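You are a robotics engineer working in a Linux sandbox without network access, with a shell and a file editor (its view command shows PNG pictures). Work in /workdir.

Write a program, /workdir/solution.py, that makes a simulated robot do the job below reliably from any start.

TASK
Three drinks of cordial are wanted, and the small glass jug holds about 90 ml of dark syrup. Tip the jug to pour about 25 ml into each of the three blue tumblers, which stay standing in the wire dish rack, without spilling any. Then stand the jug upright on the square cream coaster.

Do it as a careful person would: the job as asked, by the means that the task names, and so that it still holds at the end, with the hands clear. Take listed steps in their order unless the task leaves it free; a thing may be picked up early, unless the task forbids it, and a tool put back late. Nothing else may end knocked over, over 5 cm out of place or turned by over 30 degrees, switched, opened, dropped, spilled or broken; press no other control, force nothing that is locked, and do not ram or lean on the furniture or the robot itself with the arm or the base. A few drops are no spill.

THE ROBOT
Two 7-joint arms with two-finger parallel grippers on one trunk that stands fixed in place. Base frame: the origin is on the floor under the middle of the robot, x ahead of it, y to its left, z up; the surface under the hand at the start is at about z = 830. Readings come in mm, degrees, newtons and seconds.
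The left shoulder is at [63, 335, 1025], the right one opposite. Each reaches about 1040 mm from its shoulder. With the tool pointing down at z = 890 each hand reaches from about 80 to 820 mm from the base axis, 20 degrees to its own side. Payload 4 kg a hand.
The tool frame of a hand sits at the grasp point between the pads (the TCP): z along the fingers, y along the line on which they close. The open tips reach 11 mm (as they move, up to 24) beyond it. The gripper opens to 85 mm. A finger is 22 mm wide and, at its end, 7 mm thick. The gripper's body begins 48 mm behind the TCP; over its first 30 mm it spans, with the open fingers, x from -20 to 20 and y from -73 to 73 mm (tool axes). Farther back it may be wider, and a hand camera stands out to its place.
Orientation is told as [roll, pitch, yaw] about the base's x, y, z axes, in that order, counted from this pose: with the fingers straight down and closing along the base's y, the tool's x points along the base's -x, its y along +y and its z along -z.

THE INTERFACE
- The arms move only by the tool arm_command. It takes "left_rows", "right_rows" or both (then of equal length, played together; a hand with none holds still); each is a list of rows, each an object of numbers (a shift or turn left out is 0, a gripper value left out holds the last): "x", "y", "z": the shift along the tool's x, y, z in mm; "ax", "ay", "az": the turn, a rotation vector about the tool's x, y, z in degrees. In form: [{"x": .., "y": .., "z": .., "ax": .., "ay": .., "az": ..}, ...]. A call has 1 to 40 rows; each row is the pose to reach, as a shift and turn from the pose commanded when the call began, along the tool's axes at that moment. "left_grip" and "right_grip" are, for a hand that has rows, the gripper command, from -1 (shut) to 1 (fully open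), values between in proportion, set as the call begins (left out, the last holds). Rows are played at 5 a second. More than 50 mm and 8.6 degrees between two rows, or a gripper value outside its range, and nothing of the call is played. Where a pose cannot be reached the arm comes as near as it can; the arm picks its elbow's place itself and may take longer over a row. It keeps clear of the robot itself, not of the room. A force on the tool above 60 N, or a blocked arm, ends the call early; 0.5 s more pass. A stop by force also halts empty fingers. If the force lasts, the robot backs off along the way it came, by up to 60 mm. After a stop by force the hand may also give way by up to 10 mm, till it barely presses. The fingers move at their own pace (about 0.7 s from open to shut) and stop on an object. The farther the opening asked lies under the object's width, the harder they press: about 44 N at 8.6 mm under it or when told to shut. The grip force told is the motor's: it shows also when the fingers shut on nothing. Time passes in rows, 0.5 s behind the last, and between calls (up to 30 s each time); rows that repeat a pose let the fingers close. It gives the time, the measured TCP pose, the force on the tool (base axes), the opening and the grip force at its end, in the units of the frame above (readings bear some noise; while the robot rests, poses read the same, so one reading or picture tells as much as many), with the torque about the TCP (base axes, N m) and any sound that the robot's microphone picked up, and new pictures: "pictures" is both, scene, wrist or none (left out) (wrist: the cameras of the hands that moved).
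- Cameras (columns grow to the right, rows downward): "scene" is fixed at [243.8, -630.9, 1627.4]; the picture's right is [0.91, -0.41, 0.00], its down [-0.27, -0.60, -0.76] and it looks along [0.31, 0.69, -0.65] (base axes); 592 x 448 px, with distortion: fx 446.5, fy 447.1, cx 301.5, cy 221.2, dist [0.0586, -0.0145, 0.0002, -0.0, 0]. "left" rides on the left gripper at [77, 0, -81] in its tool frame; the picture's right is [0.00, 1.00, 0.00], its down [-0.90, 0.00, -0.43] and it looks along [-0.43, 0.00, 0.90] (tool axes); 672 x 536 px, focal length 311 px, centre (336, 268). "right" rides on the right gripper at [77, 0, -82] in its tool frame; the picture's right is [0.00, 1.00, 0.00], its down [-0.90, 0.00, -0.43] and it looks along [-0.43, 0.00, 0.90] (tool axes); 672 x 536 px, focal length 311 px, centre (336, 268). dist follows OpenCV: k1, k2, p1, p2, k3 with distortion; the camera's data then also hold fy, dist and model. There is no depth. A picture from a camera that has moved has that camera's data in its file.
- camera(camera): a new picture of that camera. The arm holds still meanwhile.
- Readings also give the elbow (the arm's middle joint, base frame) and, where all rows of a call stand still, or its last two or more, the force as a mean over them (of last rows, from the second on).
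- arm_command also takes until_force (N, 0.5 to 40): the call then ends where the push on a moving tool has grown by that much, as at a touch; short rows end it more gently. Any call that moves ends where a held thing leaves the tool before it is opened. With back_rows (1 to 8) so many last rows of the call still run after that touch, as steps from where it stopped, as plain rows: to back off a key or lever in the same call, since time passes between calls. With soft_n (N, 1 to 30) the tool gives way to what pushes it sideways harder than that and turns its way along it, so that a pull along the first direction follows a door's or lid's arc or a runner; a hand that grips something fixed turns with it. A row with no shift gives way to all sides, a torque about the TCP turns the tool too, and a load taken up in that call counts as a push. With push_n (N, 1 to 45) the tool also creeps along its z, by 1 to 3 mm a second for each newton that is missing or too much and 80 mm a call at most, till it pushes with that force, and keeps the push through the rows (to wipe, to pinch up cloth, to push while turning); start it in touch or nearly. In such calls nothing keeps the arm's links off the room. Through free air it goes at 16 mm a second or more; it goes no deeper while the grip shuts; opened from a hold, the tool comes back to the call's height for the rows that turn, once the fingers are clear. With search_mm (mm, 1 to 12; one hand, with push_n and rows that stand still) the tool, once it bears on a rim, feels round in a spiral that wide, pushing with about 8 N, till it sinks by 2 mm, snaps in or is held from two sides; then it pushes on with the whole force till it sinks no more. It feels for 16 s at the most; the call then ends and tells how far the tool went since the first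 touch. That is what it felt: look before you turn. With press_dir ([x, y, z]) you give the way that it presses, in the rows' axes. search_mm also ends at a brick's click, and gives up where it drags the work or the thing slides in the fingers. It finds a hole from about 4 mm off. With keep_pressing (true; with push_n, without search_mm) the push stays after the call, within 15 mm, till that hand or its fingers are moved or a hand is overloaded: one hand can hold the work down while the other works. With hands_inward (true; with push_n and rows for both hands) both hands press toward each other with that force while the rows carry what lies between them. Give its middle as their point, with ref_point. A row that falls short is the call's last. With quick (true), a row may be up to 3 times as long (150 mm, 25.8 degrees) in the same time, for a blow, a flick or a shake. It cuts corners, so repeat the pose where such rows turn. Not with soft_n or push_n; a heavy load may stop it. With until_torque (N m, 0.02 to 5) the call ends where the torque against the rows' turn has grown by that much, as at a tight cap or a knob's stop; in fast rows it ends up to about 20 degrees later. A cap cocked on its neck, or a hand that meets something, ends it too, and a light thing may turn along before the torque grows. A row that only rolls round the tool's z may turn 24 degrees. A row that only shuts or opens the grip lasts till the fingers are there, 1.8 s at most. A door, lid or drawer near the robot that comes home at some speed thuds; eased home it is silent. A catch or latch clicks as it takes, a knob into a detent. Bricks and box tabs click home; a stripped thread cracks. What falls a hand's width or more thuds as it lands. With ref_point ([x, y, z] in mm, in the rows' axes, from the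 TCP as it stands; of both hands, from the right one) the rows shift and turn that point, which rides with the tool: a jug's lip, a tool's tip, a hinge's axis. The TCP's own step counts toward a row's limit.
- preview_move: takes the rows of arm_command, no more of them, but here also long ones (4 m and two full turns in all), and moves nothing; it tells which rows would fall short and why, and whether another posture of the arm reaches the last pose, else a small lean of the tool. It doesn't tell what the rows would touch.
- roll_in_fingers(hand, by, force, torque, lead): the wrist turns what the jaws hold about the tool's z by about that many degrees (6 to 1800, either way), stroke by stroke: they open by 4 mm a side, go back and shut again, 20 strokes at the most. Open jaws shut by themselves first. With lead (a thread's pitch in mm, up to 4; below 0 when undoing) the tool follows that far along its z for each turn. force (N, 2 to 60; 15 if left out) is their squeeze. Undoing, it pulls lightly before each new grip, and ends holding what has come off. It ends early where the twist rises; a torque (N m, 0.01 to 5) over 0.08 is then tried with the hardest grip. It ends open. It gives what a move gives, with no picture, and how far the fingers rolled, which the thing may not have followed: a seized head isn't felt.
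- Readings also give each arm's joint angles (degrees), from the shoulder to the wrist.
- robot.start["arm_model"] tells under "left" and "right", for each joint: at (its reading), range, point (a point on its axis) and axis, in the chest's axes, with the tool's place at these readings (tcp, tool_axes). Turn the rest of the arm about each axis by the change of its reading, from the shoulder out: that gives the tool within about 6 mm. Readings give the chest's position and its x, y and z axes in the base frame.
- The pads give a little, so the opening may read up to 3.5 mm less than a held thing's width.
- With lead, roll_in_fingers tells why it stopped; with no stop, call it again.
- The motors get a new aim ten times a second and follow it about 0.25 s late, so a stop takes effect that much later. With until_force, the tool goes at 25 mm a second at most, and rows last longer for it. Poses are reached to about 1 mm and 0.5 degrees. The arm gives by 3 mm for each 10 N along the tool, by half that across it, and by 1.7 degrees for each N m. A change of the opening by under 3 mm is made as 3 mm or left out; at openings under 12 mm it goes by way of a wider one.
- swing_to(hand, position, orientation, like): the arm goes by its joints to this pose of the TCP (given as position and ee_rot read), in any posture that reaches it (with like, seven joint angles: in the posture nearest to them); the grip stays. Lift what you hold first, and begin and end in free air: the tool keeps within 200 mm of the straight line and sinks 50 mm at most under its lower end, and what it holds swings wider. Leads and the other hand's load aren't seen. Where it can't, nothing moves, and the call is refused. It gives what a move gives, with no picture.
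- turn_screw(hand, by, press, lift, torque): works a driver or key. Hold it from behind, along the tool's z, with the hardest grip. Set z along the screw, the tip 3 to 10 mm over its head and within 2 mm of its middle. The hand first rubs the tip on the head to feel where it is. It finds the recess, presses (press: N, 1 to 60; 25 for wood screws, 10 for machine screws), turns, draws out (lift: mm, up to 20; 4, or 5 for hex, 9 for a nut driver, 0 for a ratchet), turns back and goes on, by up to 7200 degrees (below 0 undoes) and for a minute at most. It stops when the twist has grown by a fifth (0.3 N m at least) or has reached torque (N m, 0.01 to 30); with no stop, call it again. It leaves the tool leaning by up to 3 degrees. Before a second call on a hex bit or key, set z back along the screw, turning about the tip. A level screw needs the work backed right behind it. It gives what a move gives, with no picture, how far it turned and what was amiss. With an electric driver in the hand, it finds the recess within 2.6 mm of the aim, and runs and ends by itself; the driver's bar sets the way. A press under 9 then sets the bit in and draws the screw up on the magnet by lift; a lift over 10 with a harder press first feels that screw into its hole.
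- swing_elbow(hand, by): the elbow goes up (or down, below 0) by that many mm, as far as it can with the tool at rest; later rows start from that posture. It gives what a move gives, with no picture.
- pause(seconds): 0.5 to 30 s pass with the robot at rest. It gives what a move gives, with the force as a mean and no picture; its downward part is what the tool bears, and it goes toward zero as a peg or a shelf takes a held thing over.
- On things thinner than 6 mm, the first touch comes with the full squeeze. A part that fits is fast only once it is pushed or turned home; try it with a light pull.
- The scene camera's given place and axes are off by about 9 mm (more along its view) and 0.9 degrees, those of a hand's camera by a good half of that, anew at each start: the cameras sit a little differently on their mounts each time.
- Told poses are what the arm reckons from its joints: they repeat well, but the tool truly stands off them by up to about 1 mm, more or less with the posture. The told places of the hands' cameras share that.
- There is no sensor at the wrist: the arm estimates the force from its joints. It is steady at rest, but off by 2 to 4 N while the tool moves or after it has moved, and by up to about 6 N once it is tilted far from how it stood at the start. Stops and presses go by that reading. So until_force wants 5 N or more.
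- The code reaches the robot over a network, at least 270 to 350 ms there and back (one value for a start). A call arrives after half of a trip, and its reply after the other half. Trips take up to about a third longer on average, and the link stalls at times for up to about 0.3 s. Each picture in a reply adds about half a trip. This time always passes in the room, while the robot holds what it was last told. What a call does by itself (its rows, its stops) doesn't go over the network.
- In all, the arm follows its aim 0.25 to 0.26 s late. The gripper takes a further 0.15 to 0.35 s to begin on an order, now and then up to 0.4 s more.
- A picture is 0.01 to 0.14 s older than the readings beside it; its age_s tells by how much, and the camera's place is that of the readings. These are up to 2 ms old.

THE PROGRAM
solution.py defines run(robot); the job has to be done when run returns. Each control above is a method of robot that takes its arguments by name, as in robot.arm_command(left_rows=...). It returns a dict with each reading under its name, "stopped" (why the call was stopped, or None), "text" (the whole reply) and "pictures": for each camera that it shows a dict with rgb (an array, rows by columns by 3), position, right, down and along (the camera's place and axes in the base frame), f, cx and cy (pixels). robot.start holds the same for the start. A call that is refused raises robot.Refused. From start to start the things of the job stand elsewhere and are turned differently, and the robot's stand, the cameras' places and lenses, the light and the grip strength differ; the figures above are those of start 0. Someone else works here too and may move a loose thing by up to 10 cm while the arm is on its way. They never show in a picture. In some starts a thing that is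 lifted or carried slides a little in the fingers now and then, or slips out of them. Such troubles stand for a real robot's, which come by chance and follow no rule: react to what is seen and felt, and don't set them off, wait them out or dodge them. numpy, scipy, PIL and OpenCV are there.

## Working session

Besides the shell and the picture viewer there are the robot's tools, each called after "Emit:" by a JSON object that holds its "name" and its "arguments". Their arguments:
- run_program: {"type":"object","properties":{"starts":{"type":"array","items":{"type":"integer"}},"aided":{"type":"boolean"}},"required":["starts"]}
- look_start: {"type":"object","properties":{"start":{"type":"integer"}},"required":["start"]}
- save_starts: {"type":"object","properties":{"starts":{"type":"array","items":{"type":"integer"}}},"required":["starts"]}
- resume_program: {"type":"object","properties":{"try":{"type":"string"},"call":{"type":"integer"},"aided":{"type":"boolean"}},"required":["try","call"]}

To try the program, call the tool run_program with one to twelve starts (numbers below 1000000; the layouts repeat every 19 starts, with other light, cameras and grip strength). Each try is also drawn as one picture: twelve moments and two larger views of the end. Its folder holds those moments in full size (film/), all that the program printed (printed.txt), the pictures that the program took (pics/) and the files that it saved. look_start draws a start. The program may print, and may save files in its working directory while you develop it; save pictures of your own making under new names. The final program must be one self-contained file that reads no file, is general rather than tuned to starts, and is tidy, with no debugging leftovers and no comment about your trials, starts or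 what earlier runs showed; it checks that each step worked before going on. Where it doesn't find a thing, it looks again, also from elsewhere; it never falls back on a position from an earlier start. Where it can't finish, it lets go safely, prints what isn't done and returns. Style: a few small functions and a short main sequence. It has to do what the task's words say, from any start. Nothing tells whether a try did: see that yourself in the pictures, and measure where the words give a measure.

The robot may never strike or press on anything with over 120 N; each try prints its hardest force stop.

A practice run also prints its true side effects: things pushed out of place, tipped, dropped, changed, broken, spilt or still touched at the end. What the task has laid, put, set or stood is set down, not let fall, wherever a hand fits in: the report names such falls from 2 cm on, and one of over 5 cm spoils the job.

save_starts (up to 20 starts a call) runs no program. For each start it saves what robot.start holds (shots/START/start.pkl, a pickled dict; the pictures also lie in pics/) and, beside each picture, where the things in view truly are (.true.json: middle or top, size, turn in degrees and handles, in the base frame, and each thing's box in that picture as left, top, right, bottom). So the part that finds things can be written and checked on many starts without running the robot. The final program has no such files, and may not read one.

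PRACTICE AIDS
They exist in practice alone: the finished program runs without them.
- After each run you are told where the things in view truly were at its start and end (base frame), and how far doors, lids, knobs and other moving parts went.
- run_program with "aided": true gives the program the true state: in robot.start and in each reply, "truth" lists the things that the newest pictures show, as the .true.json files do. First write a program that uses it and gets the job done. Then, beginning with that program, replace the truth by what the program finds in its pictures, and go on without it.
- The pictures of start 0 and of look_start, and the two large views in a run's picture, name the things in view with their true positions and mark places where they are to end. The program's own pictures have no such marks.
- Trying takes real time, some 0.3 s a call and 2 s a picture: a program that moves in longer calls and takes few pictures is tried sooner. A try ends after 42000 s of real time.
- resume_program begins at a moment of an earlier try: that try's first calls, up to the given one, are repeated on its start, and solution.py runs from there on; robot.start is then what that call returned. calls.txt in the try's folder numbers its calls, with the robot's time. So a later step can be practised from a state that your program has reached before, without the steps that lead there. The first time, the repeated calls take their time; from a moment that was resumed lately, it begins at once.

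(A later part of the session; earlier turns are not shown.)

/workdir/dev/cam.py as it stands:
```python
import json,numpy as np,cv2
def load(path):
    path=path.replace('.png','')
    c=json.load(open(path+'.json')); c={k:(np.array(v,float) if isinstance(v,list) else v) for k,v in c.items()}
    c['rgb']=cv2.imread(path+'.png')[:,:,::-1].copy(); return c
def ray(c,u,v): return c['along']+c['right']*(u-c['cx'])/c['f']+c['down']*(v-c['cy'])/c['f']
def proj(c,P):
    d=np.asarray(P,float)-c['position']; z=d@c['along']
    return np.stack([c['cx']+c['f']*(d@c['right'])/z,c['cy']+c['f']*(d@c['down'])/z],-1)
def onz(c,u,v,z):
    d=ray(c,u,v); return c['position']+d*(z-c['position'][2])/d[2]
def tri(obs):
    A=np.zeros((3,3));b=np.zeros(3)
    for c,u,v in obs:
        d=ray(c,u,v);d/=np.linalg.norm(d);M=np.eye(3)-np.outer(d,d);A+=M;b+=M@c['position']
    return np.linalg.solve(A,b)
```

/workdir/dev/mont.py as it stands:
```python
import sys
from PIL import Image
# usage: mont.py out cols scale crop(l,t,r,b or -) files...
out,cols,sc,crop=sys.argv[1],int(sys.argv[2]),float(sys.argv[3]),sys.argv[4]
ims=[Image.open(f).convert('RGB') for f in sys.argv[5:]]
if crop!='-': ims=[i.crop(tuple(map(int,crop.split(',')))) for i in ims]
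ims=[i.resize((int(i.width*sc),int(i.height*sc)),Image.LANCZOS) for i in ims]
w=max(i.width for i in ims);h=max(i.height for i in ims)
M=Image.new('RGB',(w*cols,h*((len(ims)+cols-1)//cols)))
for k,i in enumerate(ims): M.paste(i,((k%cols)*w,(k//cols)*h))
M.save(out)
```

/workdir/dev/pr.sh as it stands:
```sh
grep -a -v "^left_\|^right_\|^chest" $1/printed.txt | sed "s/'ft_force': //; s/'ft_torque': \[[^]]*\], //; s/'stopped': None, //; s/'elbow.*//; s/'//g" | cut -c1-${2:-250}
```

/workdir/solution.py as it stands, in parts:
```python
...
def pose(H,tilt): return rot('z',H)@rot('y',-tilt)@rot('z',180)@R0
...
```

View /workdir/pics/a.png

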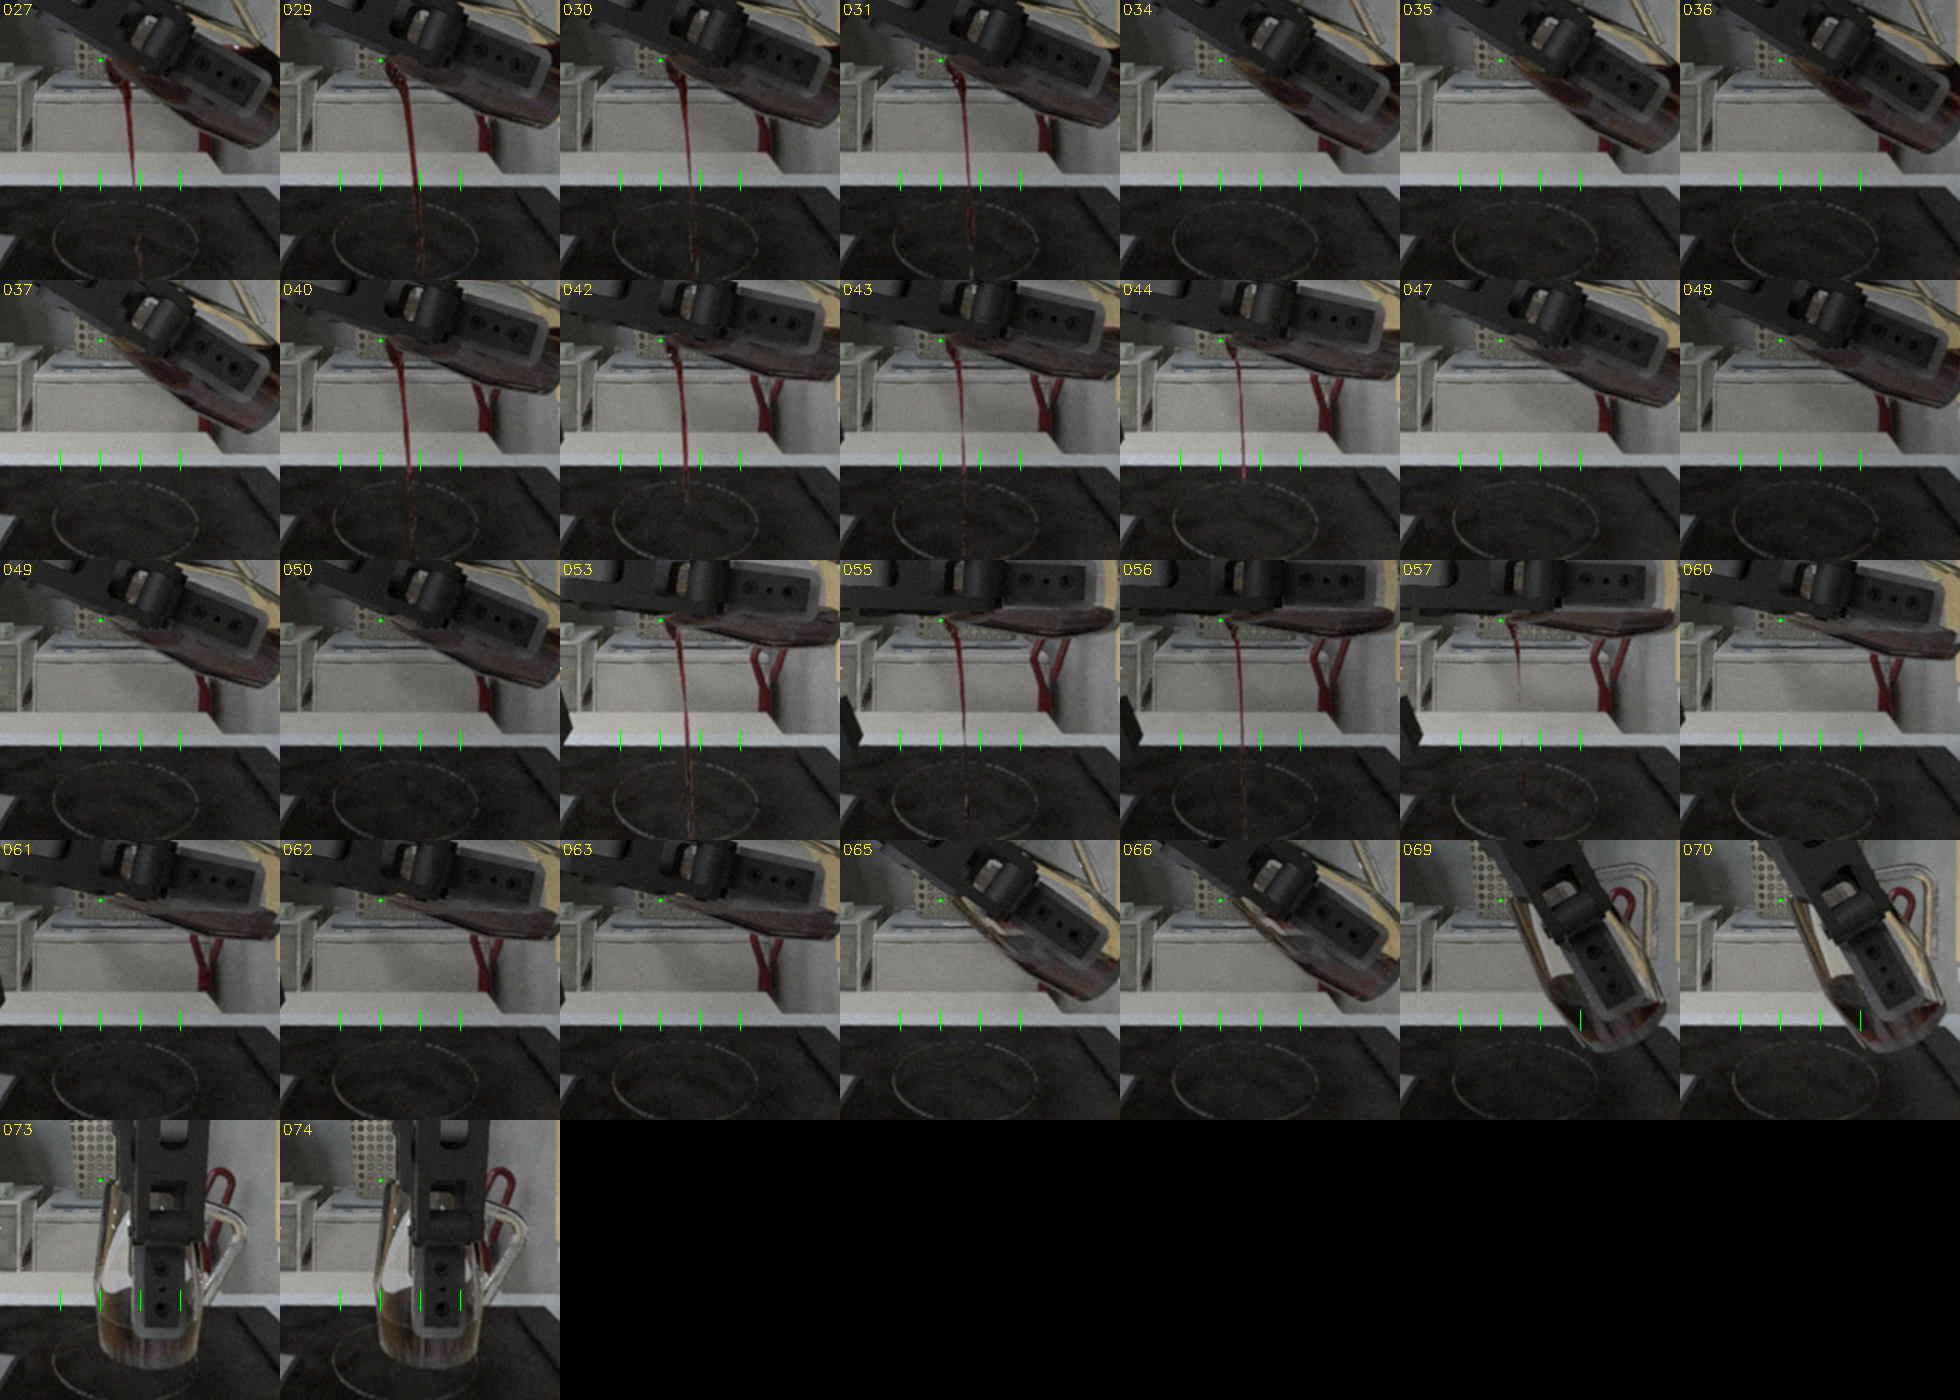

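```bash
cd /workdir; python3 - <<'EOF'
import sys; sys.path.insert(0,'dev')
from cam import *
import json
ims=[]
for f in ('002','004','005'):
    c=load('runs/009_start1/pics/%s_left.png'%f)
    S=5; g=np.arange(-60,60,1/S); X,Y=np.meshgrid(g,g)
    P=np.array([291.4,-137,910])+np.stack([X,-Y,0*X],-1); uv=proj(c,P).astype(np.float32)
    im=cv2.remap(c['rgb'][:,:,::-1].copy(),uv[...,0],uv[...,1],cv2.INTER_CUBIC); ims.append((255*(im/255.)**.6).astype(np.uint8))
cv2.imwrite('pics/a.png',np.hstack(ims))
for n in range(19):
    T={}
    for cam in ('scene','left','right'):
        for t in json.load(open(f'shots/{n}/pics/000_{cam}.true.json'))['things']: T.setdefault(t['name'],[]).append(t)
    tu=sorted({tuple(t['centre']) for t in T['plastic tumbler']}); j=T['syrup jug'][0]; c=T['pulp coaster'][0]; r=T['dish rack'][0]['centre']
    print(n,tu[1] if len(tu)==3 else tu,'jug',j['centre'],j['yaw'],'coaster',c['centre'],'rel rack edge',c['centre'][0]-(r[0]-100),c['centre'][1]-(r[1]+180))
EOF
python3 dev/mont.py pics/b.png 5 0.56 - shots/{0,1,2,3,4,5,6,7,8,9,10,11,12,13,14,15,16,17,18}/pics/000_right.png;  bash dev/pr.sh runs/011_start1 220 >/dev/null; grep -a -o "'elbow': [^]]*" runs/011_start1/printed.txt | tr '\n' ' '
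```

```text
'elbow': [220.9, 307.9, 1412.9 'elbow': [167.0, 304.9, 1430.9 'elbow': [140.1, -344.0, 1438.1 'elbow': [432.1, -526.1, 1039.1 'elbow': [141.0, 295.9, 1436.0 'elbow': [129.0, 277.1, 1435.8 'elbow': [142.2, 271.9, 1433.1 'elbow': [128.1, 277.1, 1437.1 'elbow': [154.9, 264.1, 1429.1 'elbow': [168.9, 252.9, 1424.0 'elbow': [142.1, 273.0, 1433.9 'elbow': [186.0, 236.0, 1414.9 'elbow': [206.9, 219.1, 1403.2 'elbow': [170.0, 251.2, 1423.2 'elbow': [124.2, 271.9, 1437.2 'elbow': [178.9, 303.1, 1426.8 'elbow': [292.0, 295.8, 1373.8 Traceback (most recent call last):
  File "<stdin>", line 15, in <module>
KeyError: 'dish rack'
```

View /workdir/pics/a.png

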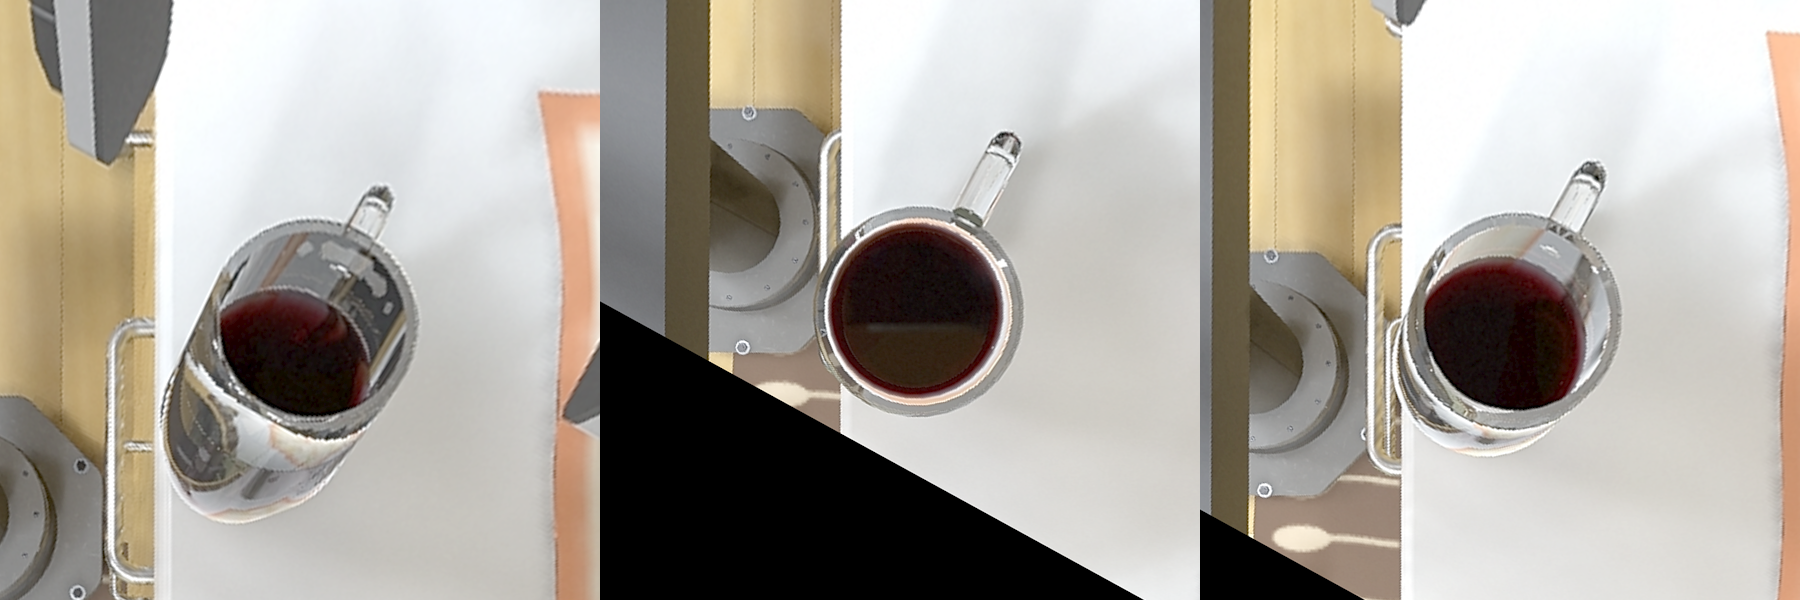

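View /workdir/pics/b.png

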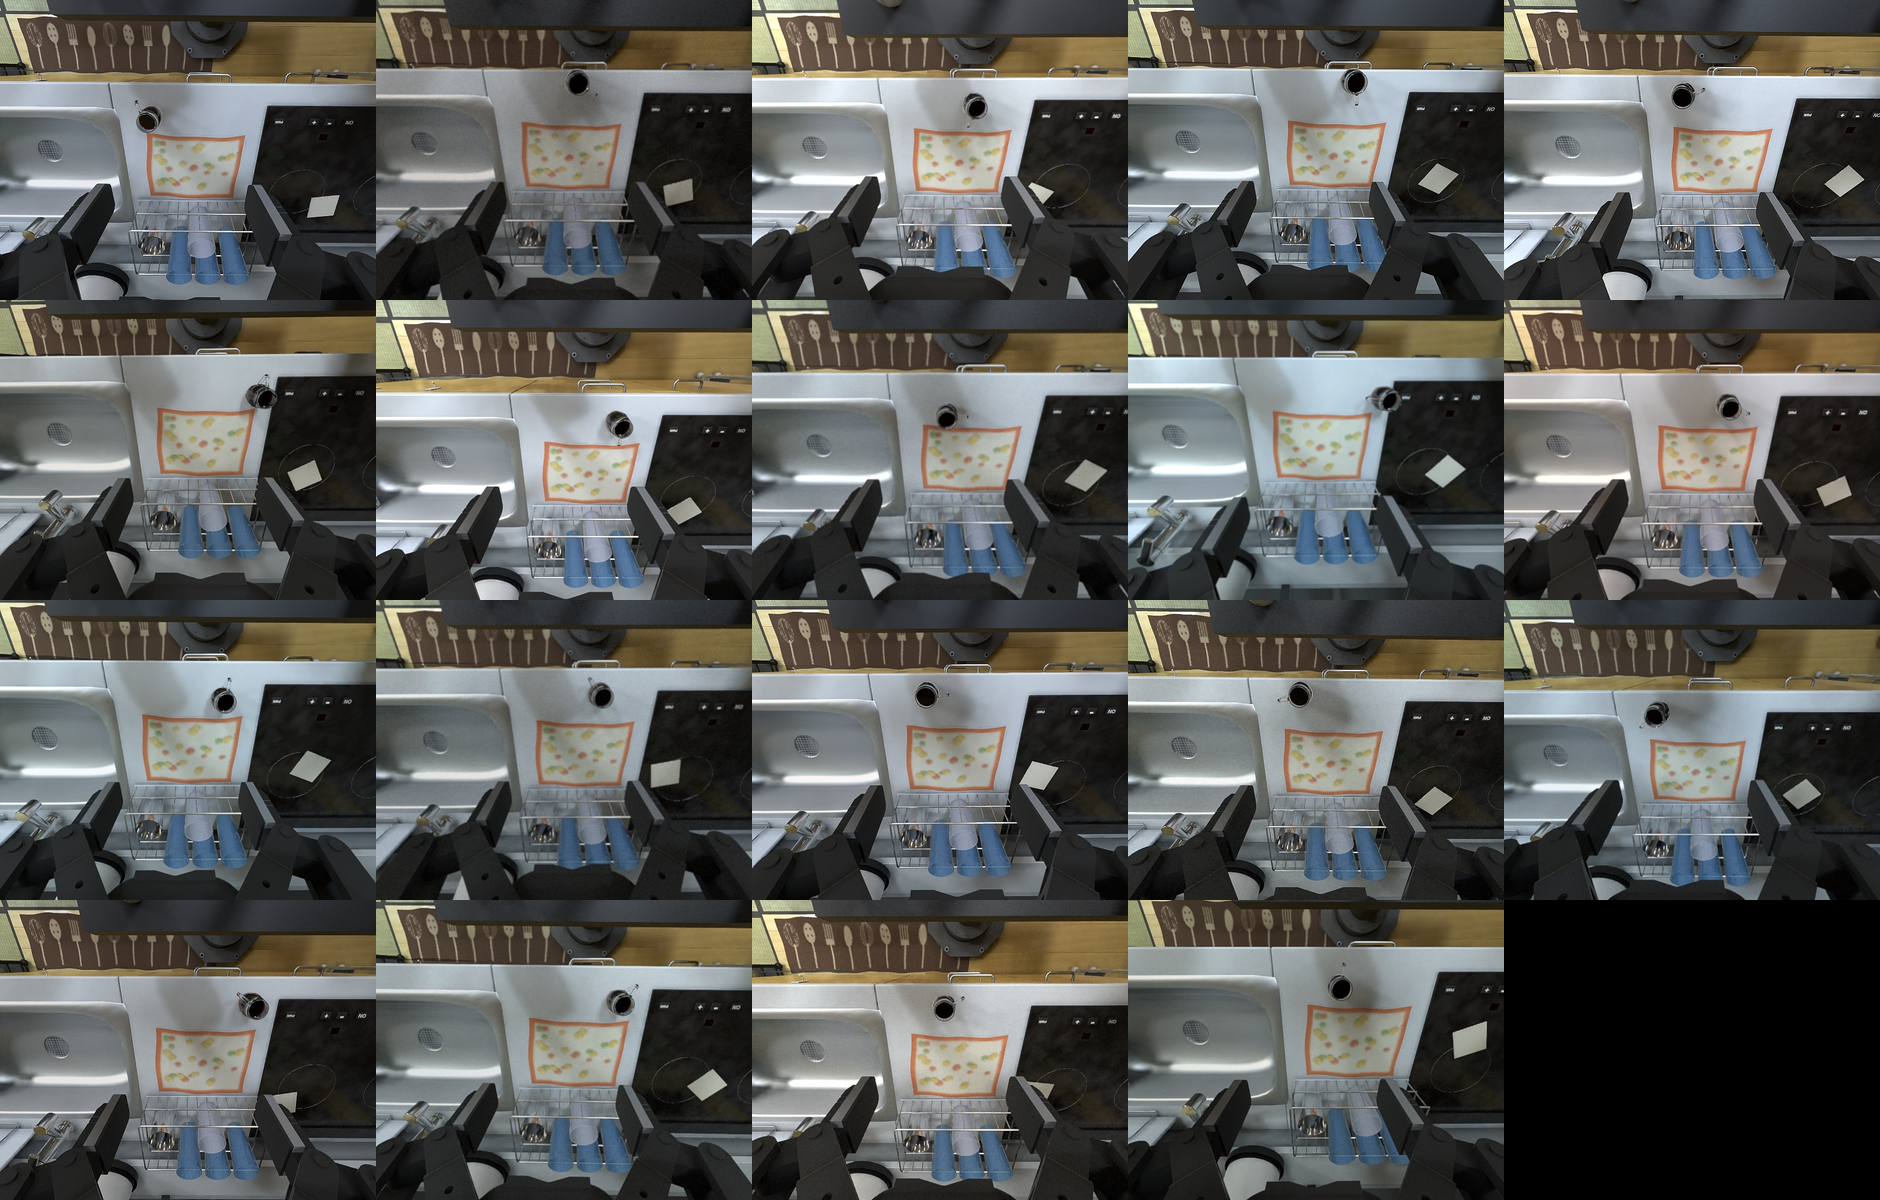

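```bash
cd /workdir; python3 - <<'EOF'
import json,numpy as np,pickle
for n in range(19):
    T={}
    for cam in ('scene','left','right'):
        for t in json.load(open(f'shots/{n}/pics/000_{cam}.true.json'))['things']: T.setdefault(t['name'],[]).append(t)
    tu=sorted({tuple(t['centre']) for t in T['plastic tumbler']}); j=T['syrup jug'][0]; c=T['pulp coaster'][0]; r=np.array(tu[1])-40
    s=pickle.load(open(f'shots/{n}/start.pkl','rb'))
    print(n,tu[1] if len(tu)==3 else tu,'jug',j['centre'],j['yaw'],'coaster',c['centre'],'rel',c['centre'][0]-(r[0]-100),c['centre'][1]-(r[1]+180),'dist %.0f'%np.hypot(c['centre'][0]-63,c['centre'][1]-335),s['left_position'],s['pictures']['left']['f'])
print(s.keys()); print(s['arm_model']['left']); print({k:v for k,v in s['pictures']['left'].items() if k!='rgb'})
EOF
python3 dev/mont.py pics/b.png 5 0.56 - shots/{0,1,2,3,4,5,6,7,8,9}/pics/000_left.png
```

```text
0 (808.0, -60.0, 913.0) jug [380.0, -215.0, 870.0] 119.0 coaster [689.0, 324.0, 837.0] rel 21.0 244.0 dist 626 [345.2, 148.2, 1198.4] 311.2
1 (758.0, -110.0, 913.0) jug [297.0, -127.0, 870.0] -29.0 coaster [622.0, 201.0, 837.0] rel 4.0 171.0 dist 575 [349.0, 141.2, 1223.8] 311.2
2 (758.0, -110.0, 913.0) jug [335.0, -131.0, 870.0] -107.0 coaster [622.0, 98.0, 837.0] rel 4.0 68.0 dist 607 [365.0, 91.8, 1224.0] 311.2
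3 (758.0, -60.0, 913.0) jug [303.0, -68.0, 870.0] -80.0 coaster [575.0, 229.0, 837.0] rel -43.0 149.0 dist 523 [356.8, 119.0, 1198.3] 311.2
4 (758.0, -60.0, 913.0) jug [301.0, -190.0, 870.0] 18.0 coaster [565.0, 293.0, 837.0] rel -53.0 213.0 dist 504 [344.1, 151.7, 1197.6] 311.2
5 (758.0, -10.0, 913.0) jug [345.0, 80.0, 870.0] 90.0 coaster [612.0, 278.0, 837.0] rel -6.0 148.0 dist 552 [345.8, 148.3, 1198.2] 311.2
6 (808.0, -60.0, 913.0) jug [392.0, -42.0, 870.0] -88.0 coaster [692.0, 230.0, 837.0] rel 24.0 150.0 dist 638 [331.5, 177.8, 1197.9] 311.2
7 (758.0, -60.0, 913.0) jug [358.0, -155.0, 870.0] 3.0 coaster [552.0, 259.0, 837.0] rel -66.0 179.0 dist 495 [338.5, 164.8, 1197.7] 311.2
8 (758.0, -10.0, 913.0) jug [353.0, 87.0, 870.0] 176.0 coaster [581.0, 340.0, 837.0] rel -37.0 210.0 dist 518 [377.3, 262.9, 1198.5] 311.2
9 (758.0, -110.0, 913.0) jug [337.0, -94.0, 870.0] -15.0 coaster [610.0, 263.0, 837.0] rel -8.0 233.0 dist 552 [349.6, 137.7, 1198.0] 311.2
10 (758.0, -60.0, 913.0) jug [335.0, -25.0, 870.0] 82.0 coaster [550.0, 261.0, 837.0] rel -68.0 181.0 dist 493 [345.5, 147.5, 1198.0] 311.2
11 (758.0, -60.0, 913.0) jug [312.0, -79.0, 870.0] 128.0 coaster [562.0, 158.0, 837.0] rel -56.0 78.0 dist 529 [354.6, 125.6, 1221.5] 311.2
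12 (758.0, -110.0, 913.0) jug [307.0, -207.0, 870.0] 3.0 coaster [553.0, 108.0, 837.0] rel -65.0 78.0 dist 540 [368.4, 76.6, 1198.1] 311.2
13 (758.0, -110.0, 913.0) jug [300.0, -244.0, 870.0] -167.0 coaster [634.0, 192.0, 837.0] rel 16.0 162.0 dist 589 [362.8, 99.2, 1198.1] 311.2
14 (808.0, -110.0, 913.0) jug [369.0, -255.0, 870.0] -144.0 coaster [629.0, 188.0, 837.0] rel -39.0 158.0 dist 585 [355.6, 123.1, 1198.2] 311.2
15 (758.0, -110.0, 913.0) jug [318.0, -57.0, 870.0] 144.0 coaster [650.0, 116.0, 837.0] rel 32.0 86.0 dist 627 [352.5, 131.1, 1197.9] 311.2
16 (758.0, -60.0, 913.0) jug [332.0, -1.0, 870.0] 54.0 coaster [598.0, 312.0, 837.0] rel -20.0 232.0 dist 535 [327.4, 184.1, 1197.9] 311.2
17 (808.0, -60.0, 913.0) jug [355.0, -130.0, 870.0] 31.0 coaster [644.0, 156.0, 837.0] rel -24.0 76.0 dist 608 [340.3, 160.1, 1197.8] 311.2
18 (758.0, -110.0, 913.0) jug [334.0, -206.0, 870.0] 85.0 coaster [490.0, 167.0, 837.0] rel -128.0 137.0 dist 459 [367.5, 79.2, 1198.4] 311.2
dict_keys(['stopped', 'text', 'clock', 'left_position', 'left_ee_rot', 'left_ft_force', 'left_ft_torque', 'left_opening', 'left_finger_force', 'left_joint angles', 'left_elbow', 'right_position', 'right_ee_rot', 'right_ft_force', 'right_ft_torque', 'right_opening', 'right_finger_force', 'right_joint angles', 'right_elbow', 'chest position', 'chest axes', 'pictures', 'arm_model'])
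{'at': [33.02, 12.77, -8.44, 64.06, 1.91, 103.24, 139.26], 'range': [[-175.0, 175.0], [-126.0, 126.0], [-175.0, 175.0], [2.0, 145.0], [-175.0, 175.0], [-117.0, 117.0], [-175.0, 175.0]], 'point': [[60.0, 330.0, -128.4], [62.9, 334.5, 0.0], [105.4, 314.5, 205.2], [140.2, 284.4, 410.6], [289.5, 147.0, 458.7], [367.4, 79.5, 483.1], [367.4, 79.3, 315.6]], 'axis': [[0.0, 0.0, -1.0], [0.5449, 0.8385, 0.0], [0.1854, -0.1205, 0.9753], [0.6591, 0.7514, -0.0324], [0.7365, -0.6361, 0.23], [0.6536, 0.7568, 0.0], [0.0007, -0.0006, -1.0]], 'slides': [False, False, False, False, False, False, False], 'tcp': [367.5, 79.2, 173.6], 'tool_axes': [[-1.0, 0.0014, -0.0007], [0.0014, 1.0, -0.0006], [0.0007, -0.0006, -1.0]]}
{'position': array([ 290.2,   79.6, 1279.7]), 'right': array([ 0.0018,  1.    , -0.0013]), 'down': array([ 0.9025, -0.001 ,  0.4308]), 'along': array([ 0.4308, -0.0019, -0.9025]), 'f': 311.2, 'cx': 336.0, 'cy': 268.0, 'age_s': 0.077}
```

View /workdir/pics/b.png

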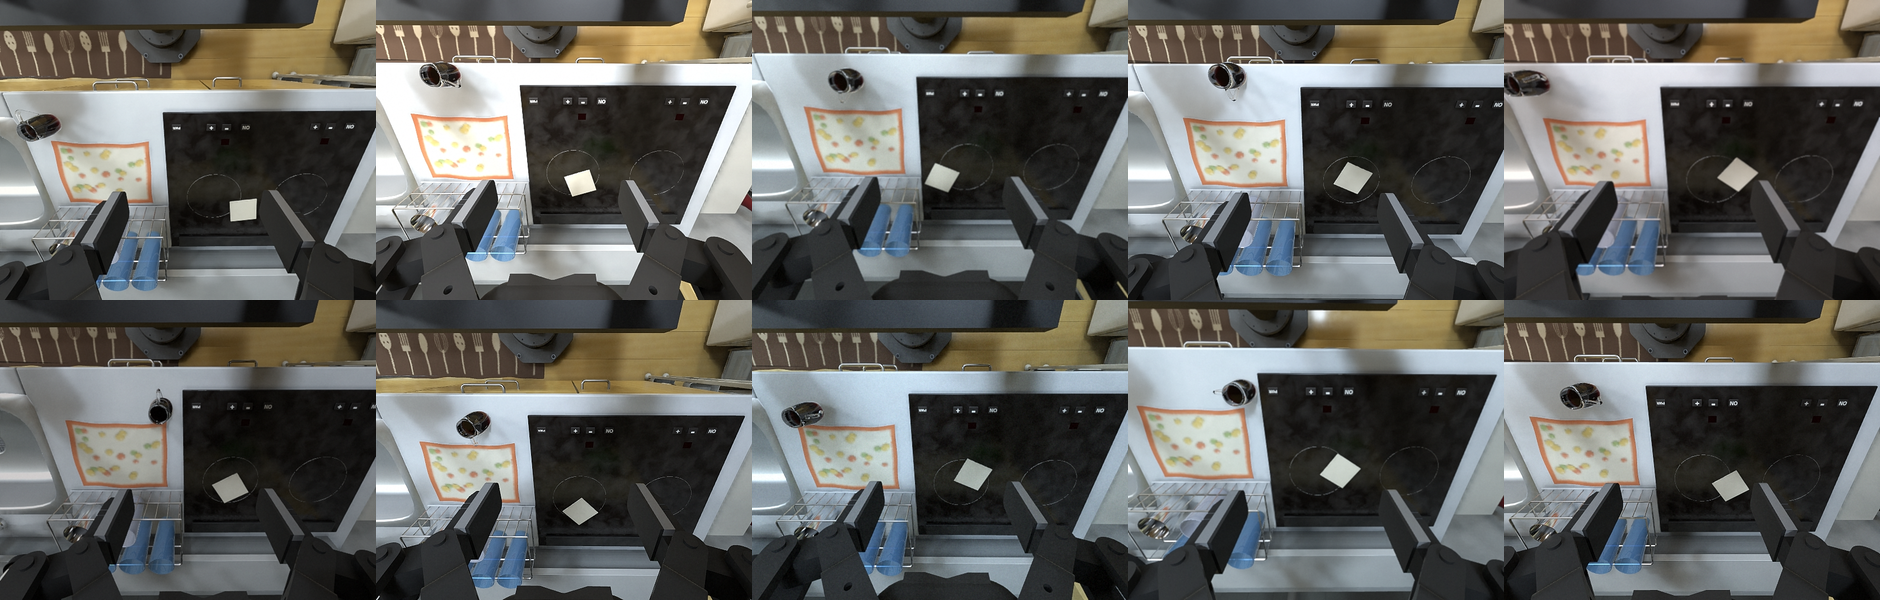

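```bash
cd /workdir; cat > dev/core.py <<'EOF'
import cv2
import numpy as np
from scipy.optimize import least_squares
from scipy.spatial.transform import Rotation

COUNTER = 830.0
SHOULDER = np.array([63.0, 335.0, 1025.0])
DOWN = np.diag([-1.0, 1.0, -1.0])
CAMERA = np.array([77.0, 0.0, -81.0])
JUG_HEIGHT = 80.0
GRIP_DEPTH = 39.0
LIP = np.array([22.3, 0.0, -GRIP_DEPTH])


def unit(angle):
    return np.array([np.cos(np.radians(angle)), np.sin(np.radians(angle)), 0.0])


def heading(point):
    return np.degrees(np.arctan2(point[1] - SHOULDER[1], point[0] - SHOULDER[0]))


def axes(yaw, tilt):
    return Rotation.from_euler("yz", [-tilt, yaw], degrees=True).as_matrix() @ DOWN


def read_pose(reply, side):
    turn = Rotation.from_euler("xyz", reply[side + "_ee_rot"], degrees=True).as_matrix()
    return np.array(reply[side + "_position"], float), turn @ DOWN


def rows_for(reply, side, poses):
    origin, frame = read_pose(reply, side)
    names = ("x", "y", "z", "ax", "ay", "az")
    turns = [Rotation.from_matrix(frame.T @ tool).as_rotvec(degrees=True) for _, tool in poses]
    return [dict(zip(names, map(float, [*(frame.T @ (tcp - origin)), *turn])))
            for (tcp, _), turn in zip(poses, turns)]


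class Hand:
    def __init__(self, robot):
        self.robot, self.reply, self.offset = robot, robot.start, np.zeros(3)

    def state(self, ref=np.zeros(3)):
        tcp, frame = read_pose(self.reply, "left")
        yaw = np.degrees(np.arctan2(-frame[0, 1], frame[1, 1]))
        yaw = heading(tcp) + (yaw - heading(tcp)) % 360
        tilt = np.degrees(np.arctan2(frame[:, 2] @ unit(yaw), -frame[2, 2]))
        return np.array([*(tcp + frame @ ref), yaw, tilt])

    def play(self, states, ref=np.zeros(3), look=False, **options):
        poses = [(s[:3] - axes(*s[3:]) @ ref, axes(*s[3:])) for s in states]
        for first in range(0, len(poses), 40):
            if look and first + 40 >= len(poses):
                options["pictures"] = "wrist"
            rows = rows_for(self.reply, "left", poses[first:first + 40])
            self.reply = self.robot.arm_command(left_rows=rows, **options)
            LOG(self.reply, states[min(first + 39, len(poses) - 1)], poses[min(first + 39, len(poses) - 1)])
            if self.reply["stopped"]:
                return False
        return True

    def move(self, point, yaw, tilt=0.0, ref=np.zeros(3), mm=38.0, deg=8.0, **options):
        start, goal = self.state(ref), np.array([*point, yaw, tilt])
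        turn = np.hypot(*(goal - start)[3:])
        way = np.linalg.norm((goal - start)[:3]) + np.radians(turn) * np.linalg.norm(ref)
        steps = np.r_[0.3, 0.7, np.ones(max(0, int(np.ceil(max(way / mm, turn / deg))) - 2)), 0.7, 0.3]
        shares = np.cumsum(steps) / steps.sum()
        return self.play(start + np.outer(shares, goal - start), ref, **options)

    def grip(self, command, **options):
        return self.play([self.state()] * 6, left_grip=command, **options)


def park_right(robot):
    tcp, _ = read_pose(robot.start, "right")
    goal = np.array([420.0, -520.0, 1200.0])
    poses = [(tcp + (goal - tcp) * k, axes(-60 * k, 0)) for k in np.linspace(0, 1, 15)[1:]]
    return robot.arm_command(right_rows=rows_for(robot.start, "right", poses))

import pickle
RECORD = []; TAG = ['']
def LOG(r, state, pose):
    p, R = read_pose(r, 'left')
    rec = {k: v for k, v in r.items() if k != 'pictures'}
    rec.update(tag=TAG[0], state=np.array(state), pic='left' in (r.get('pictures') or {}), err=np.linalg.norm(p - pose[0]), aerr=np.degrees(Rotation.from_matrix(R.T @ pose[1]).magnitude()))
    RECORD.append(rec); pickle.dump(RECORD, open('record.pkl', 'wb'))
def tag(t): TAG[0] = t
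def truth(r, name): return [t for t in r['truth'] if t['name'] == name]
EOF
cat > dev/c1.py <<'EOF'
def tip(H,lip,yaw,a,b):
    tilts=np.r_[np.linspace(a,b,23)[1:],[b]*13,np.linspace(b,b-11,6)[1:]]
    H.play([np.array([*lip,yaw,t]) for t in tilts],LIP)
def run(robot):
    H=Hand(robot); lip=[520,330,1060]; a=44
    H.move(lip,25,0,LIP); H.move(lip,25,a,LIP,mm=15,deg=3)
    for b in ENDS:
        H.play([H.state(LIP)]*2,LIP)
        tip(H,lip,25,a,b); a=b-11
    H.play([H.state(LIP)]*5,LIP)
    print(H.reply['left_opening'],H.state())
EOF
(cat dev/core.py; echo "ENDS=[70]"; cat dev/c1.py) > solution.py
```

```text
(no output)
```

Emit:
{"name": "resume_program", "arguments": {"try": "009_start1", "call": 10, "aided": true}}

```text
start 1: the program ran to its end; ended at 45 s after 5 calls; force stops 0; side effects: syrup jug tipped; spilled 33 ml or g; spilled 33 ml, and the words allow no drop; syrup jug is still touched; something was spilt; picture: runs/012_start1/film.png
truly, at the start (base frame, mm): syrup jug middle [297.0, -127.0, 870.0], turned -29.0 degrees; plastic tumbler middle [758.0, -30.0, 913.0], turned 0.0 degrees; plastic tumbler middle [758.0, -110.0, 913.0], turned 0.0 degrees; plastic tumbler middle [758.0, -190.0, 913.0], turned 0.0 degrees; pulp coaster middle [622.0, 201.0, 837.0], turned 109.0 degrees; induction hob right up button middle [355.0, 155.0, 838.0], slid to -0.0 (shut 0.0, open 2.0); induction hob right down button middle [355.0, 195.0, 838.0], slid to -0.0 (shut 0.0, open 2.0); induction hob power button middle [355.0, 65.0, 838.0], slid to -0.0 (shut 0.0, open 2.0); induction hob right zone button middle [355.0, 245.0, 838.0], slid to -0.0 (shut 0.0, open 2.0); dish cloth middle [504.0, -152.0, 831.0], its own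 corners [[395.0, -13.0, 831.0], [391.0, -280.0, 831.0], [605.0, -287.0, 831.0], [609.0, -20.0, 832.0]], 100% lying open; skimmer middle [748.0, -220.0, 1369.0], turned -90.0 degrees; chopstick pot middle [668.0, -130.0, 903.0], turned 0.0 degrees
truly, at the end (base frame, mm): syrup jug middle [566.0, 351.0, 1070.0], turned -65.0 degrees; plastic tumbler middle [758.0, -30.0, 913.0], turned 0.0 degrees; plastic tumbler middle [758.0, -110.0, 913.0], turned 0.0 degrees; plastic tumbler middle [758.0, -190.0, 913.0], turned 0.0 degrees; pulp coaster middle [622.0, 201.0, 837.0], turned 109.0 degrees; induction hob left up button middle [355.0, 425.0, 838.0], slid to -0.0 (shut 0.0, open 2.0); induction hob right zone button middle [355.0, 245.0, 838.0], slid to -0.0 (shut 0.0, open 2.0); induction hob left down button middle [355.0, 465.0, 838.0], slid to -0.0 (shut 0.0, open 2.0); induction hob right down button middle [355.0, 195.0, 838.0], slid to -0.0 (shut 0.0, open 2.0); induction hob left zone button middle [355.0, 515.0, 838.0], slid to -0.0 (shut 0.0, open 2.0); induction hob right up button middle [355.0, 155.0, 838.0], slid to -0.0 (shut 0.0, open 2.0); wooden spatula middle [752.0, -329.0, 1331.0], turned -90.0 degrees; kitchen tap middle [750.0, -622.0, 986.0], turned to -0.0 degrees (shut 0.0, open 28.0); induction hob power button middle [355.0, 65.0, 838.0], slid to -0.0 (shut 0.0, open 2.0); skimmer middle [748.0, -220.0, 1369.0], turned -90.0 degrees
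truly, parts that move: induction hob right up button slides from 0 (shut) to 2 (open) mm: -0 at the start, -0 to -0 on the way, -0 at the end; induction hob right down button slides from 0 (shut) to 2 (open) mm: -0 at the start, -0 to -0 on the way, -0 at the end; induction hob power button slides from 0 (shut) to 2 (open) mm: -0 at the start, -0 to -0 on the way, -0 at the end; induction hob right zone button slides from 0 (shut) to 2 (open) mm: -0 at the start, -0 to -0 on the way, -0 at the end; chopstick drawer slides from 0 (shut) to 351 (open) mm: 0 at the start, 0 to 0 on the way, 0 at the end; induction hob left up button slides from 0 (shut) to 2 (open) mm: -0 at the start, -0 to -0 on the way, -0 at the end; induction hob left down button slides from 0 (shut) to 2 (open) mm: -0 at the start, -0 to -0 on the way, -0 at the end; induction hob left zone button slides from 0 (shut) to 2 (open) mm: -0 at the start, -0 to -0 on the way, -0 at the end
55.4 [ 560.9         349.2        1059.2          24.94250832   58.90078232]
```

```bash
cd /workdir; (cat dev/core.py; echo "ENDS=[66.5,78]"; cat dev/c1.py) > solution.py
```

```text
(no output)
```

Emit:
{"name": "resume_program", "arguments": {"try": "009_start1", "call": 10}}

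```text
start 1: the program ran to its end; ended at 55 s after 7 calls; force stops 0; side effects: syrup jug tipped; spilled 51 ml or g; spilled 51 ml, and the words allow no drop; syrup jug is still touched; something was spilt; picture: runs/013_start1/film.png
truly, at the start (base frame, mm): syrup jug middle [297.0, -127.0, 870.0], turned -29.0 degrees; plastic tumbler middle [758.0, -30.0, 913.0], turned 0.0 degrees; plastic tumbler middle [758.0, -110.0, 913.0], turned 0.0 degrees; plastic tumbler middle [758.0, -190.0, 913.0], turned 0.0 degrees; pulp coaster middle [622.0, 201.0, 837.0], turned 109.0 degrees; induction hob right up button middle [355.0, 155.0, 838.0], slid to -0.0 (shut 0.0, open 2.0); induction hob right down button middle [355.0, 195.0, 838.0], slid to -0.0 (shut 0.0, open 2.0); induction hob power button middle [355.0, 65.0, 838.0], slid to -0.0 (shut 0.0, open 2.0); induction hob right zone button middle [355.0, 245.0, 838.0], slid to -0.0 (shut 0.0, open 2.0); dish cloth middle [504.0, -152.0, 831.0], its own corners [[395.0, -13.0, 831.0], [391.0, -280.0, 831.0], [605.0, -287.0, 831.0], [609.0, -20.0, 832.0]], 100% lying open; skimmer middle [748.0, -220.0, 1369.0], turned -90.0 degrees; chopstick pot middle [668.0, -130.0, 903.0], turned 0.0 degrees
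truly, at the end (base frame, mm): syrup jug middle [564.0, 350.0, 1077.0], turned -65.0 degrees; plastic tumbler middle [758.0, -30.0, 913.0], turned 0.0 degrees; plastic tumbler middle [758.0, -110.0, 913.0], turned 0.0 degrees; plastic tumbler middle [758.0, -190.0, 913.0], turned 0.0 degrees; pulp coaster middle [622.0, 201.0, 837.0], turned 109.0 degrees; induction hob left up button middle [355.0, 425.0, 838.0], slid to -0.0 (shut 0.0, open 2.0); induction hob right zone button middle [355.0, 245.0, 838.0], slid to -0.0 (shut 0.0, open 2.0); induction hob left down button middle [355.0, 465.0, 838.0], slid to -0.0 (shut 0.0, open 2.0); induction hob right down button middle [355.0, 195.0, 838.0], slid to -0.0 (shut 0.0, open 2.0); induction hob left zone button middle [355.0, 515.0, 838.0], slid to -0.0 (shut 0.0, open 2.0); induction hob right up button middle [355.0, 155.0, 838.0], slid to -0.0 (shut 0.0, open 2.0); wooden spatula middle [752.0, -329.0, 1331.0], turned -90.0 degrees; kitchen tap middle [750.0, -622.0, 986.0], turned to -0.0 degrees (shut 0.0, open 28.0); induction hob power button middle [355.0, 65.0, 838.0], slid to -0.0 (shut 0.0, open 2.0); skimmer middle [748.0, -220.0, 1369.0], turned -90.0 degrees
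truly, parts that move: induction hob right up button slides from 0 (shut) to 2 (open) mm: -0 at the start, -0 to -0 on the way, -0 at the end; induction hob right down button slides from 0 (shut) to 2 (open) mm: -0 at the start, -0 to -0 on the way, -0 at the end; induction hob power button slides from 0 (shut) to 2 (open) mm: -0 at the start, -0 to -0 on the way, -0 at the end; induction hob right zone button slides from 0 (shut) to 2 (open) mm: -0 at the start, -0 to -0 on the way, -0 at the end; chopstick drawer slides from 0 (shut) to 351 (open) mm: 0 at the start, 0 to 0 on the way, 0 at the end; induction hob left up button slides from 0 (shut) to 2 (open) mm: -0 at the start, -0 to -0 on the way, -0 at the end; induction hob left down button slides from 0 (shut) to 2 (open) mm: -0 at the start, -0 to -0 on the way, -0 at the end; induction hob left zone button slides from 0 (shut) to 2 (open) mm: -0 at the start, -0 to -0 on the way, -0 at the end
55.4 [ 560.9         348.4        1065.3          25.28423719   67.10014407]
```

```bash
cd /workdir; (cat dev/core.py; echo "ENDS=[66.5,78,91]"; cat dev/c1.py) > solution.py
```

```text
(no output)
```

Emit:
{"name": "resume_program", "arguments": {"try": "009_start1", "call": 10}}

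```text
start 1: the program ran to its end; ended at 65 s after 9 calls; force stops 0; side effects: syrup jug tipped; spilled 76 ml or g; spilled 76 ml, and the words allow no drop; syrup jug is still touched; something was spilt; picture: runs/014_start1/film.png
truly, at the start (base frame, mm): syrup jug middle [297.0, -127.0, 870.0], turned -29.0 degrees; plastic tumbler middle [758.0, -30.0, 913.0], turned 0.0 degrees; plastic tumbler middle [758.0, -110.0, 913.0], turned 0.0 degrees; plastic tumbler middle [758.0, -190.0, 913.0], turned 0.0 degrees; pulp coaster middle [622.0, 201.0, 837.0], turned 109.0 degrees; induction hob right up button middle [355.0, 155.0, 838.0], slid to -0.0 (shut 0.0, open 2.0); induction hob right down button middle [355.0, 195.0, 838.0], slid to -0.0 (shut 0.0, open 2.0); induction hob power button middle [355.0, 65.0, 838.0], slid to -0.0 (shut 0.0, open 2.0); induction hob right zone button middle [355.0, 245.0, 838.0], slid to -0.0 (shut 0.0, open 2.0); dish cloth middle [504.0, -152.0, 831.0], its own corners [[395.0, -13.0, 831.0], [391.0, -280.0, 831.0], [605.0, -287.0, 831.0], [609.0, -20.0, 832.0]], 100% lying open; skimmer middle [748.0, -220.0, 1369.0], turned -90.0 degrees; chopstick pot middle [668.0, -130.0, 903.0], turned 0.0 degrees
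truly, at the end (base frame, mm): syrup jug middle [559.0, 348.0, 1088.0], turned -65.0 degrees; plastic tumbler middle [758.0, -30.0, 913.0], turned 0.0 degrees; plastic tumbler middle [758.0, -110.0, 913.0], turned 0.0 degrees; plastic tumbler middle [758.0, -190.0, 913.0], turned 0.0 degrees; pulp coaster middle [622.0, 201.0, 837.0], turned 110.0 degrees; induction hob left up button middle [355.0, 425.0, 838.0], slid to -0.0 (shut 0.0, open 2.0); induction hob right zone button middle [355.0, 245.0, 838.0], slid to -0.0 (shut 0.0, open 2.0); induction hob left down button middle [355.0, 465.0, 838.0], slid to -0.0 (shut 0.0, open 2.0); induction hob right down button middle [355.0, 195.0, 838.0], slid to -0.0 (shut 0.0, open 2.0); induction hob left zone button middle [355.0, 515.0, 838.0], slid to -0.0 (shut 0.0, open 2.0); induction hob right up button middle [355.0, 155.0, 838.0], slid to -0.0 (shut 0.0, open 2.0); wooden spatula middle [752.0, -329.0, 1331.0], turned -90.0 degrees; kitchen tap middle [750.0, -622.0, 986.0], turned to -0.0 degrees (shut 0.0, open 28.0); induction hob power button middle [355.0, 65.0, 838.0], slid to -0.0 (shut 0.0, open 2.0); skimmer middle [748.0, -220.0, 1369.0], turned -90.0 degrees
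truly, parts that move: induction hob right up button slides from 0 (shut) to 2 (open) mm: -0 at the start, -0 to -0 on the way, -0 at the end; induction hob right down button slides from 0 (shut) to 2 (open) mm: -0 at the start, -0 to -0 on the way, -0 at the end; induction hob power button slides from 0 (shut) to 2 (open) mm: -0 at the start, -0 to -0 on the way, -0 at the end; induction hob right zone button slides from 0 (shut) to 2 (open) mm: -0 at the start, -0 to -0 on the way, -0 at the end; chopstick drawer slides from 0 (shut) to 351 (open) mm: 0 at the start, 0 to 0 on the way, 0 at the end; induction hob left up button slides from 0 (shut) to 2 (open) mm: -0 at the start, -0 to -0 on the way, -0 at the end; induction hob left down button slides from 0 (shut) to 2 (open) mm: -0 at the start, -0 to -0 on the way, -0 at the end; induction hob left zone button slides from 0 (shut) to 2 (open) mm: -0 at the start, -0 to -0 on the way, -0 at the end
55.4 [ 558.1         347.5        1075.3          25.00303843   80.00006149]
```

```bash
cd /workdir; (cat dev/core.py; echo "ENDS=[66.5,78,91,112,120]"; cat dev/c1.py) > solution.py
```

```text
(no output)
```

Emit:
{"name": "resume_program", "arguments": {"try": "009_start1", "call": 10}}

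```text
start 1: the program ran to its end; ended at 85 s after 13 calls; force stops 0; side effects: syrup jug tipped; spilled 89 ml or g; spilled 89 ml, and the words allow no drop; syrup jug is still touched; something was spilt; picture: runs/015_start1/film.png
truly, at the start (base frame, mm): syrup jug middle [297.0, -127.0, 870.0], turned -29.0 degrees; plastic tumbler middle [758.0, -30.0, 913.0], turned 0.0 degrees; plastic tumbler middle [758.0, -110.0, 913.0], turned 0.0 degrees; plastic tumbler middle [758.0, -190.0, 913.0], turned 0.0 degrees; pulp coaster middle [622.0, 201.0, 837.0], turned 109.0 degrees; induction hob right up button middle [355.0, 155.0, 838.0], slid to -0.0 (shut 0.0, open 2.0); induction hob right down button middle [355.0, 195.0, 838.0], slid to -0.0 (shut 0.0, open 2.0); induction hob power button middle [355.0, 65.0, 838.0], slid to -0.0 (shut 0.0, open 2.0); induction hob right zone button middle [355.0, 245.0, 838.0], slid to -0.0 (shut 0.0, open 2.0); dish cloth middle [504.0, -152.0, 831.0], its own corners [[395.0, -13.0, 831.0], [391.0, -280.0, 831.0], [605.0, -287.0, 831.0], [609.0, -20.0, 832.0]], 100% lying open; skimmer middle [748.0, -220.0, 1369.0], turned -90.0 degrees; chopstick pot middle [668.0, -130.0, 903.0], turned 0.0 degrees
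truly, at the end (base frame, mm): syrup jug middle [542.0, 341.0, 1105.0], turned -65.0 degrees; plastic tumbler middle [758.0, -30.0, 913.0], turned 0.0 degrees; plastic tumbler middle [758.0, -110.0, 913.0], turned 0.0 degrees; plastic tumbler middle [758.0, -190.0, 913.0], turned 0.0 degrees; pulp coaster middle [622.0, 201.0, 837.0], turned 109.0 degrees; induction hob left up button middle [355.0, 425.0, 838.0], slid to -0.0 (shut 0.0, open 2.0); induction hob right zone button middle [355.0, 245.0, 838.0], slid to -0.0 (shut 0.0, open 2.0); induction hob left down button middle [355.0, 465.0, 838.0], slid to -0.0 (shut 0.0, open 2.0); induction hob right down button middle [355.0, 195.0, 838.0], slid to -0.0 (shut 0.0, open 2.0); induction hob right up button middle [355.0, 155.0, 838.0], slid to -0.0 (shut 0.0, open 2.0); wooden spatula middle [752.0, -329.0, 1331.0], turned -90.0 degrees; kitchen tap middle [750.0, -622.0, 986.0], turned to -0.0 degrees (shut 0.0, open 28.0); induction hob power button middle [355.0, 65.0, 838.0], slid to -0.0 (shut 0.0, open 2.0); skimmer middle [748.0, -220.0, 1369.0], turned -90.0 degrees
truly, parts that move: induction hob right up button slides from 0 (shut) to 2 (open) mm: -0 at the start, -0 to -0 on the way, -0 at the end; induction hob right down button slides from 0 (shut) to 2 (open) mm: -0 at the start, -0 to -0 on the way, -0 at the end; induction hob power button slides from 0 (shut) to 2 (open) mm: -0 at the start, -0 to -0 on the way, -0 at the end; induction hob right zone button slides from 0 (shut) to 2 (open) mm: -0 at the start, -0 to -0 on the way, -0 at the end; chopstick drawer slides from 0 (shut) to 351 (open) mm: 0 at the start, 0 to 0 on the way, 0 at the end; induction hob left up button slides from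 0 (shut) to 2 (open) mm: -0 at the start, -0 to -0 on the way, -0 at the end; induction hob left down button slides from 0 (shut) to 2 (open) mm: -0 at the start, -0 to -0 on the way, -0 at the end; induction hob left zone button slides from 0 (shut) to 2 (open) mm: -0 at the start, -0 to -0 on the way, -0 at the end
55.4 [ 546.4         343.         1093.5          25.07304394  108.89926128]
```

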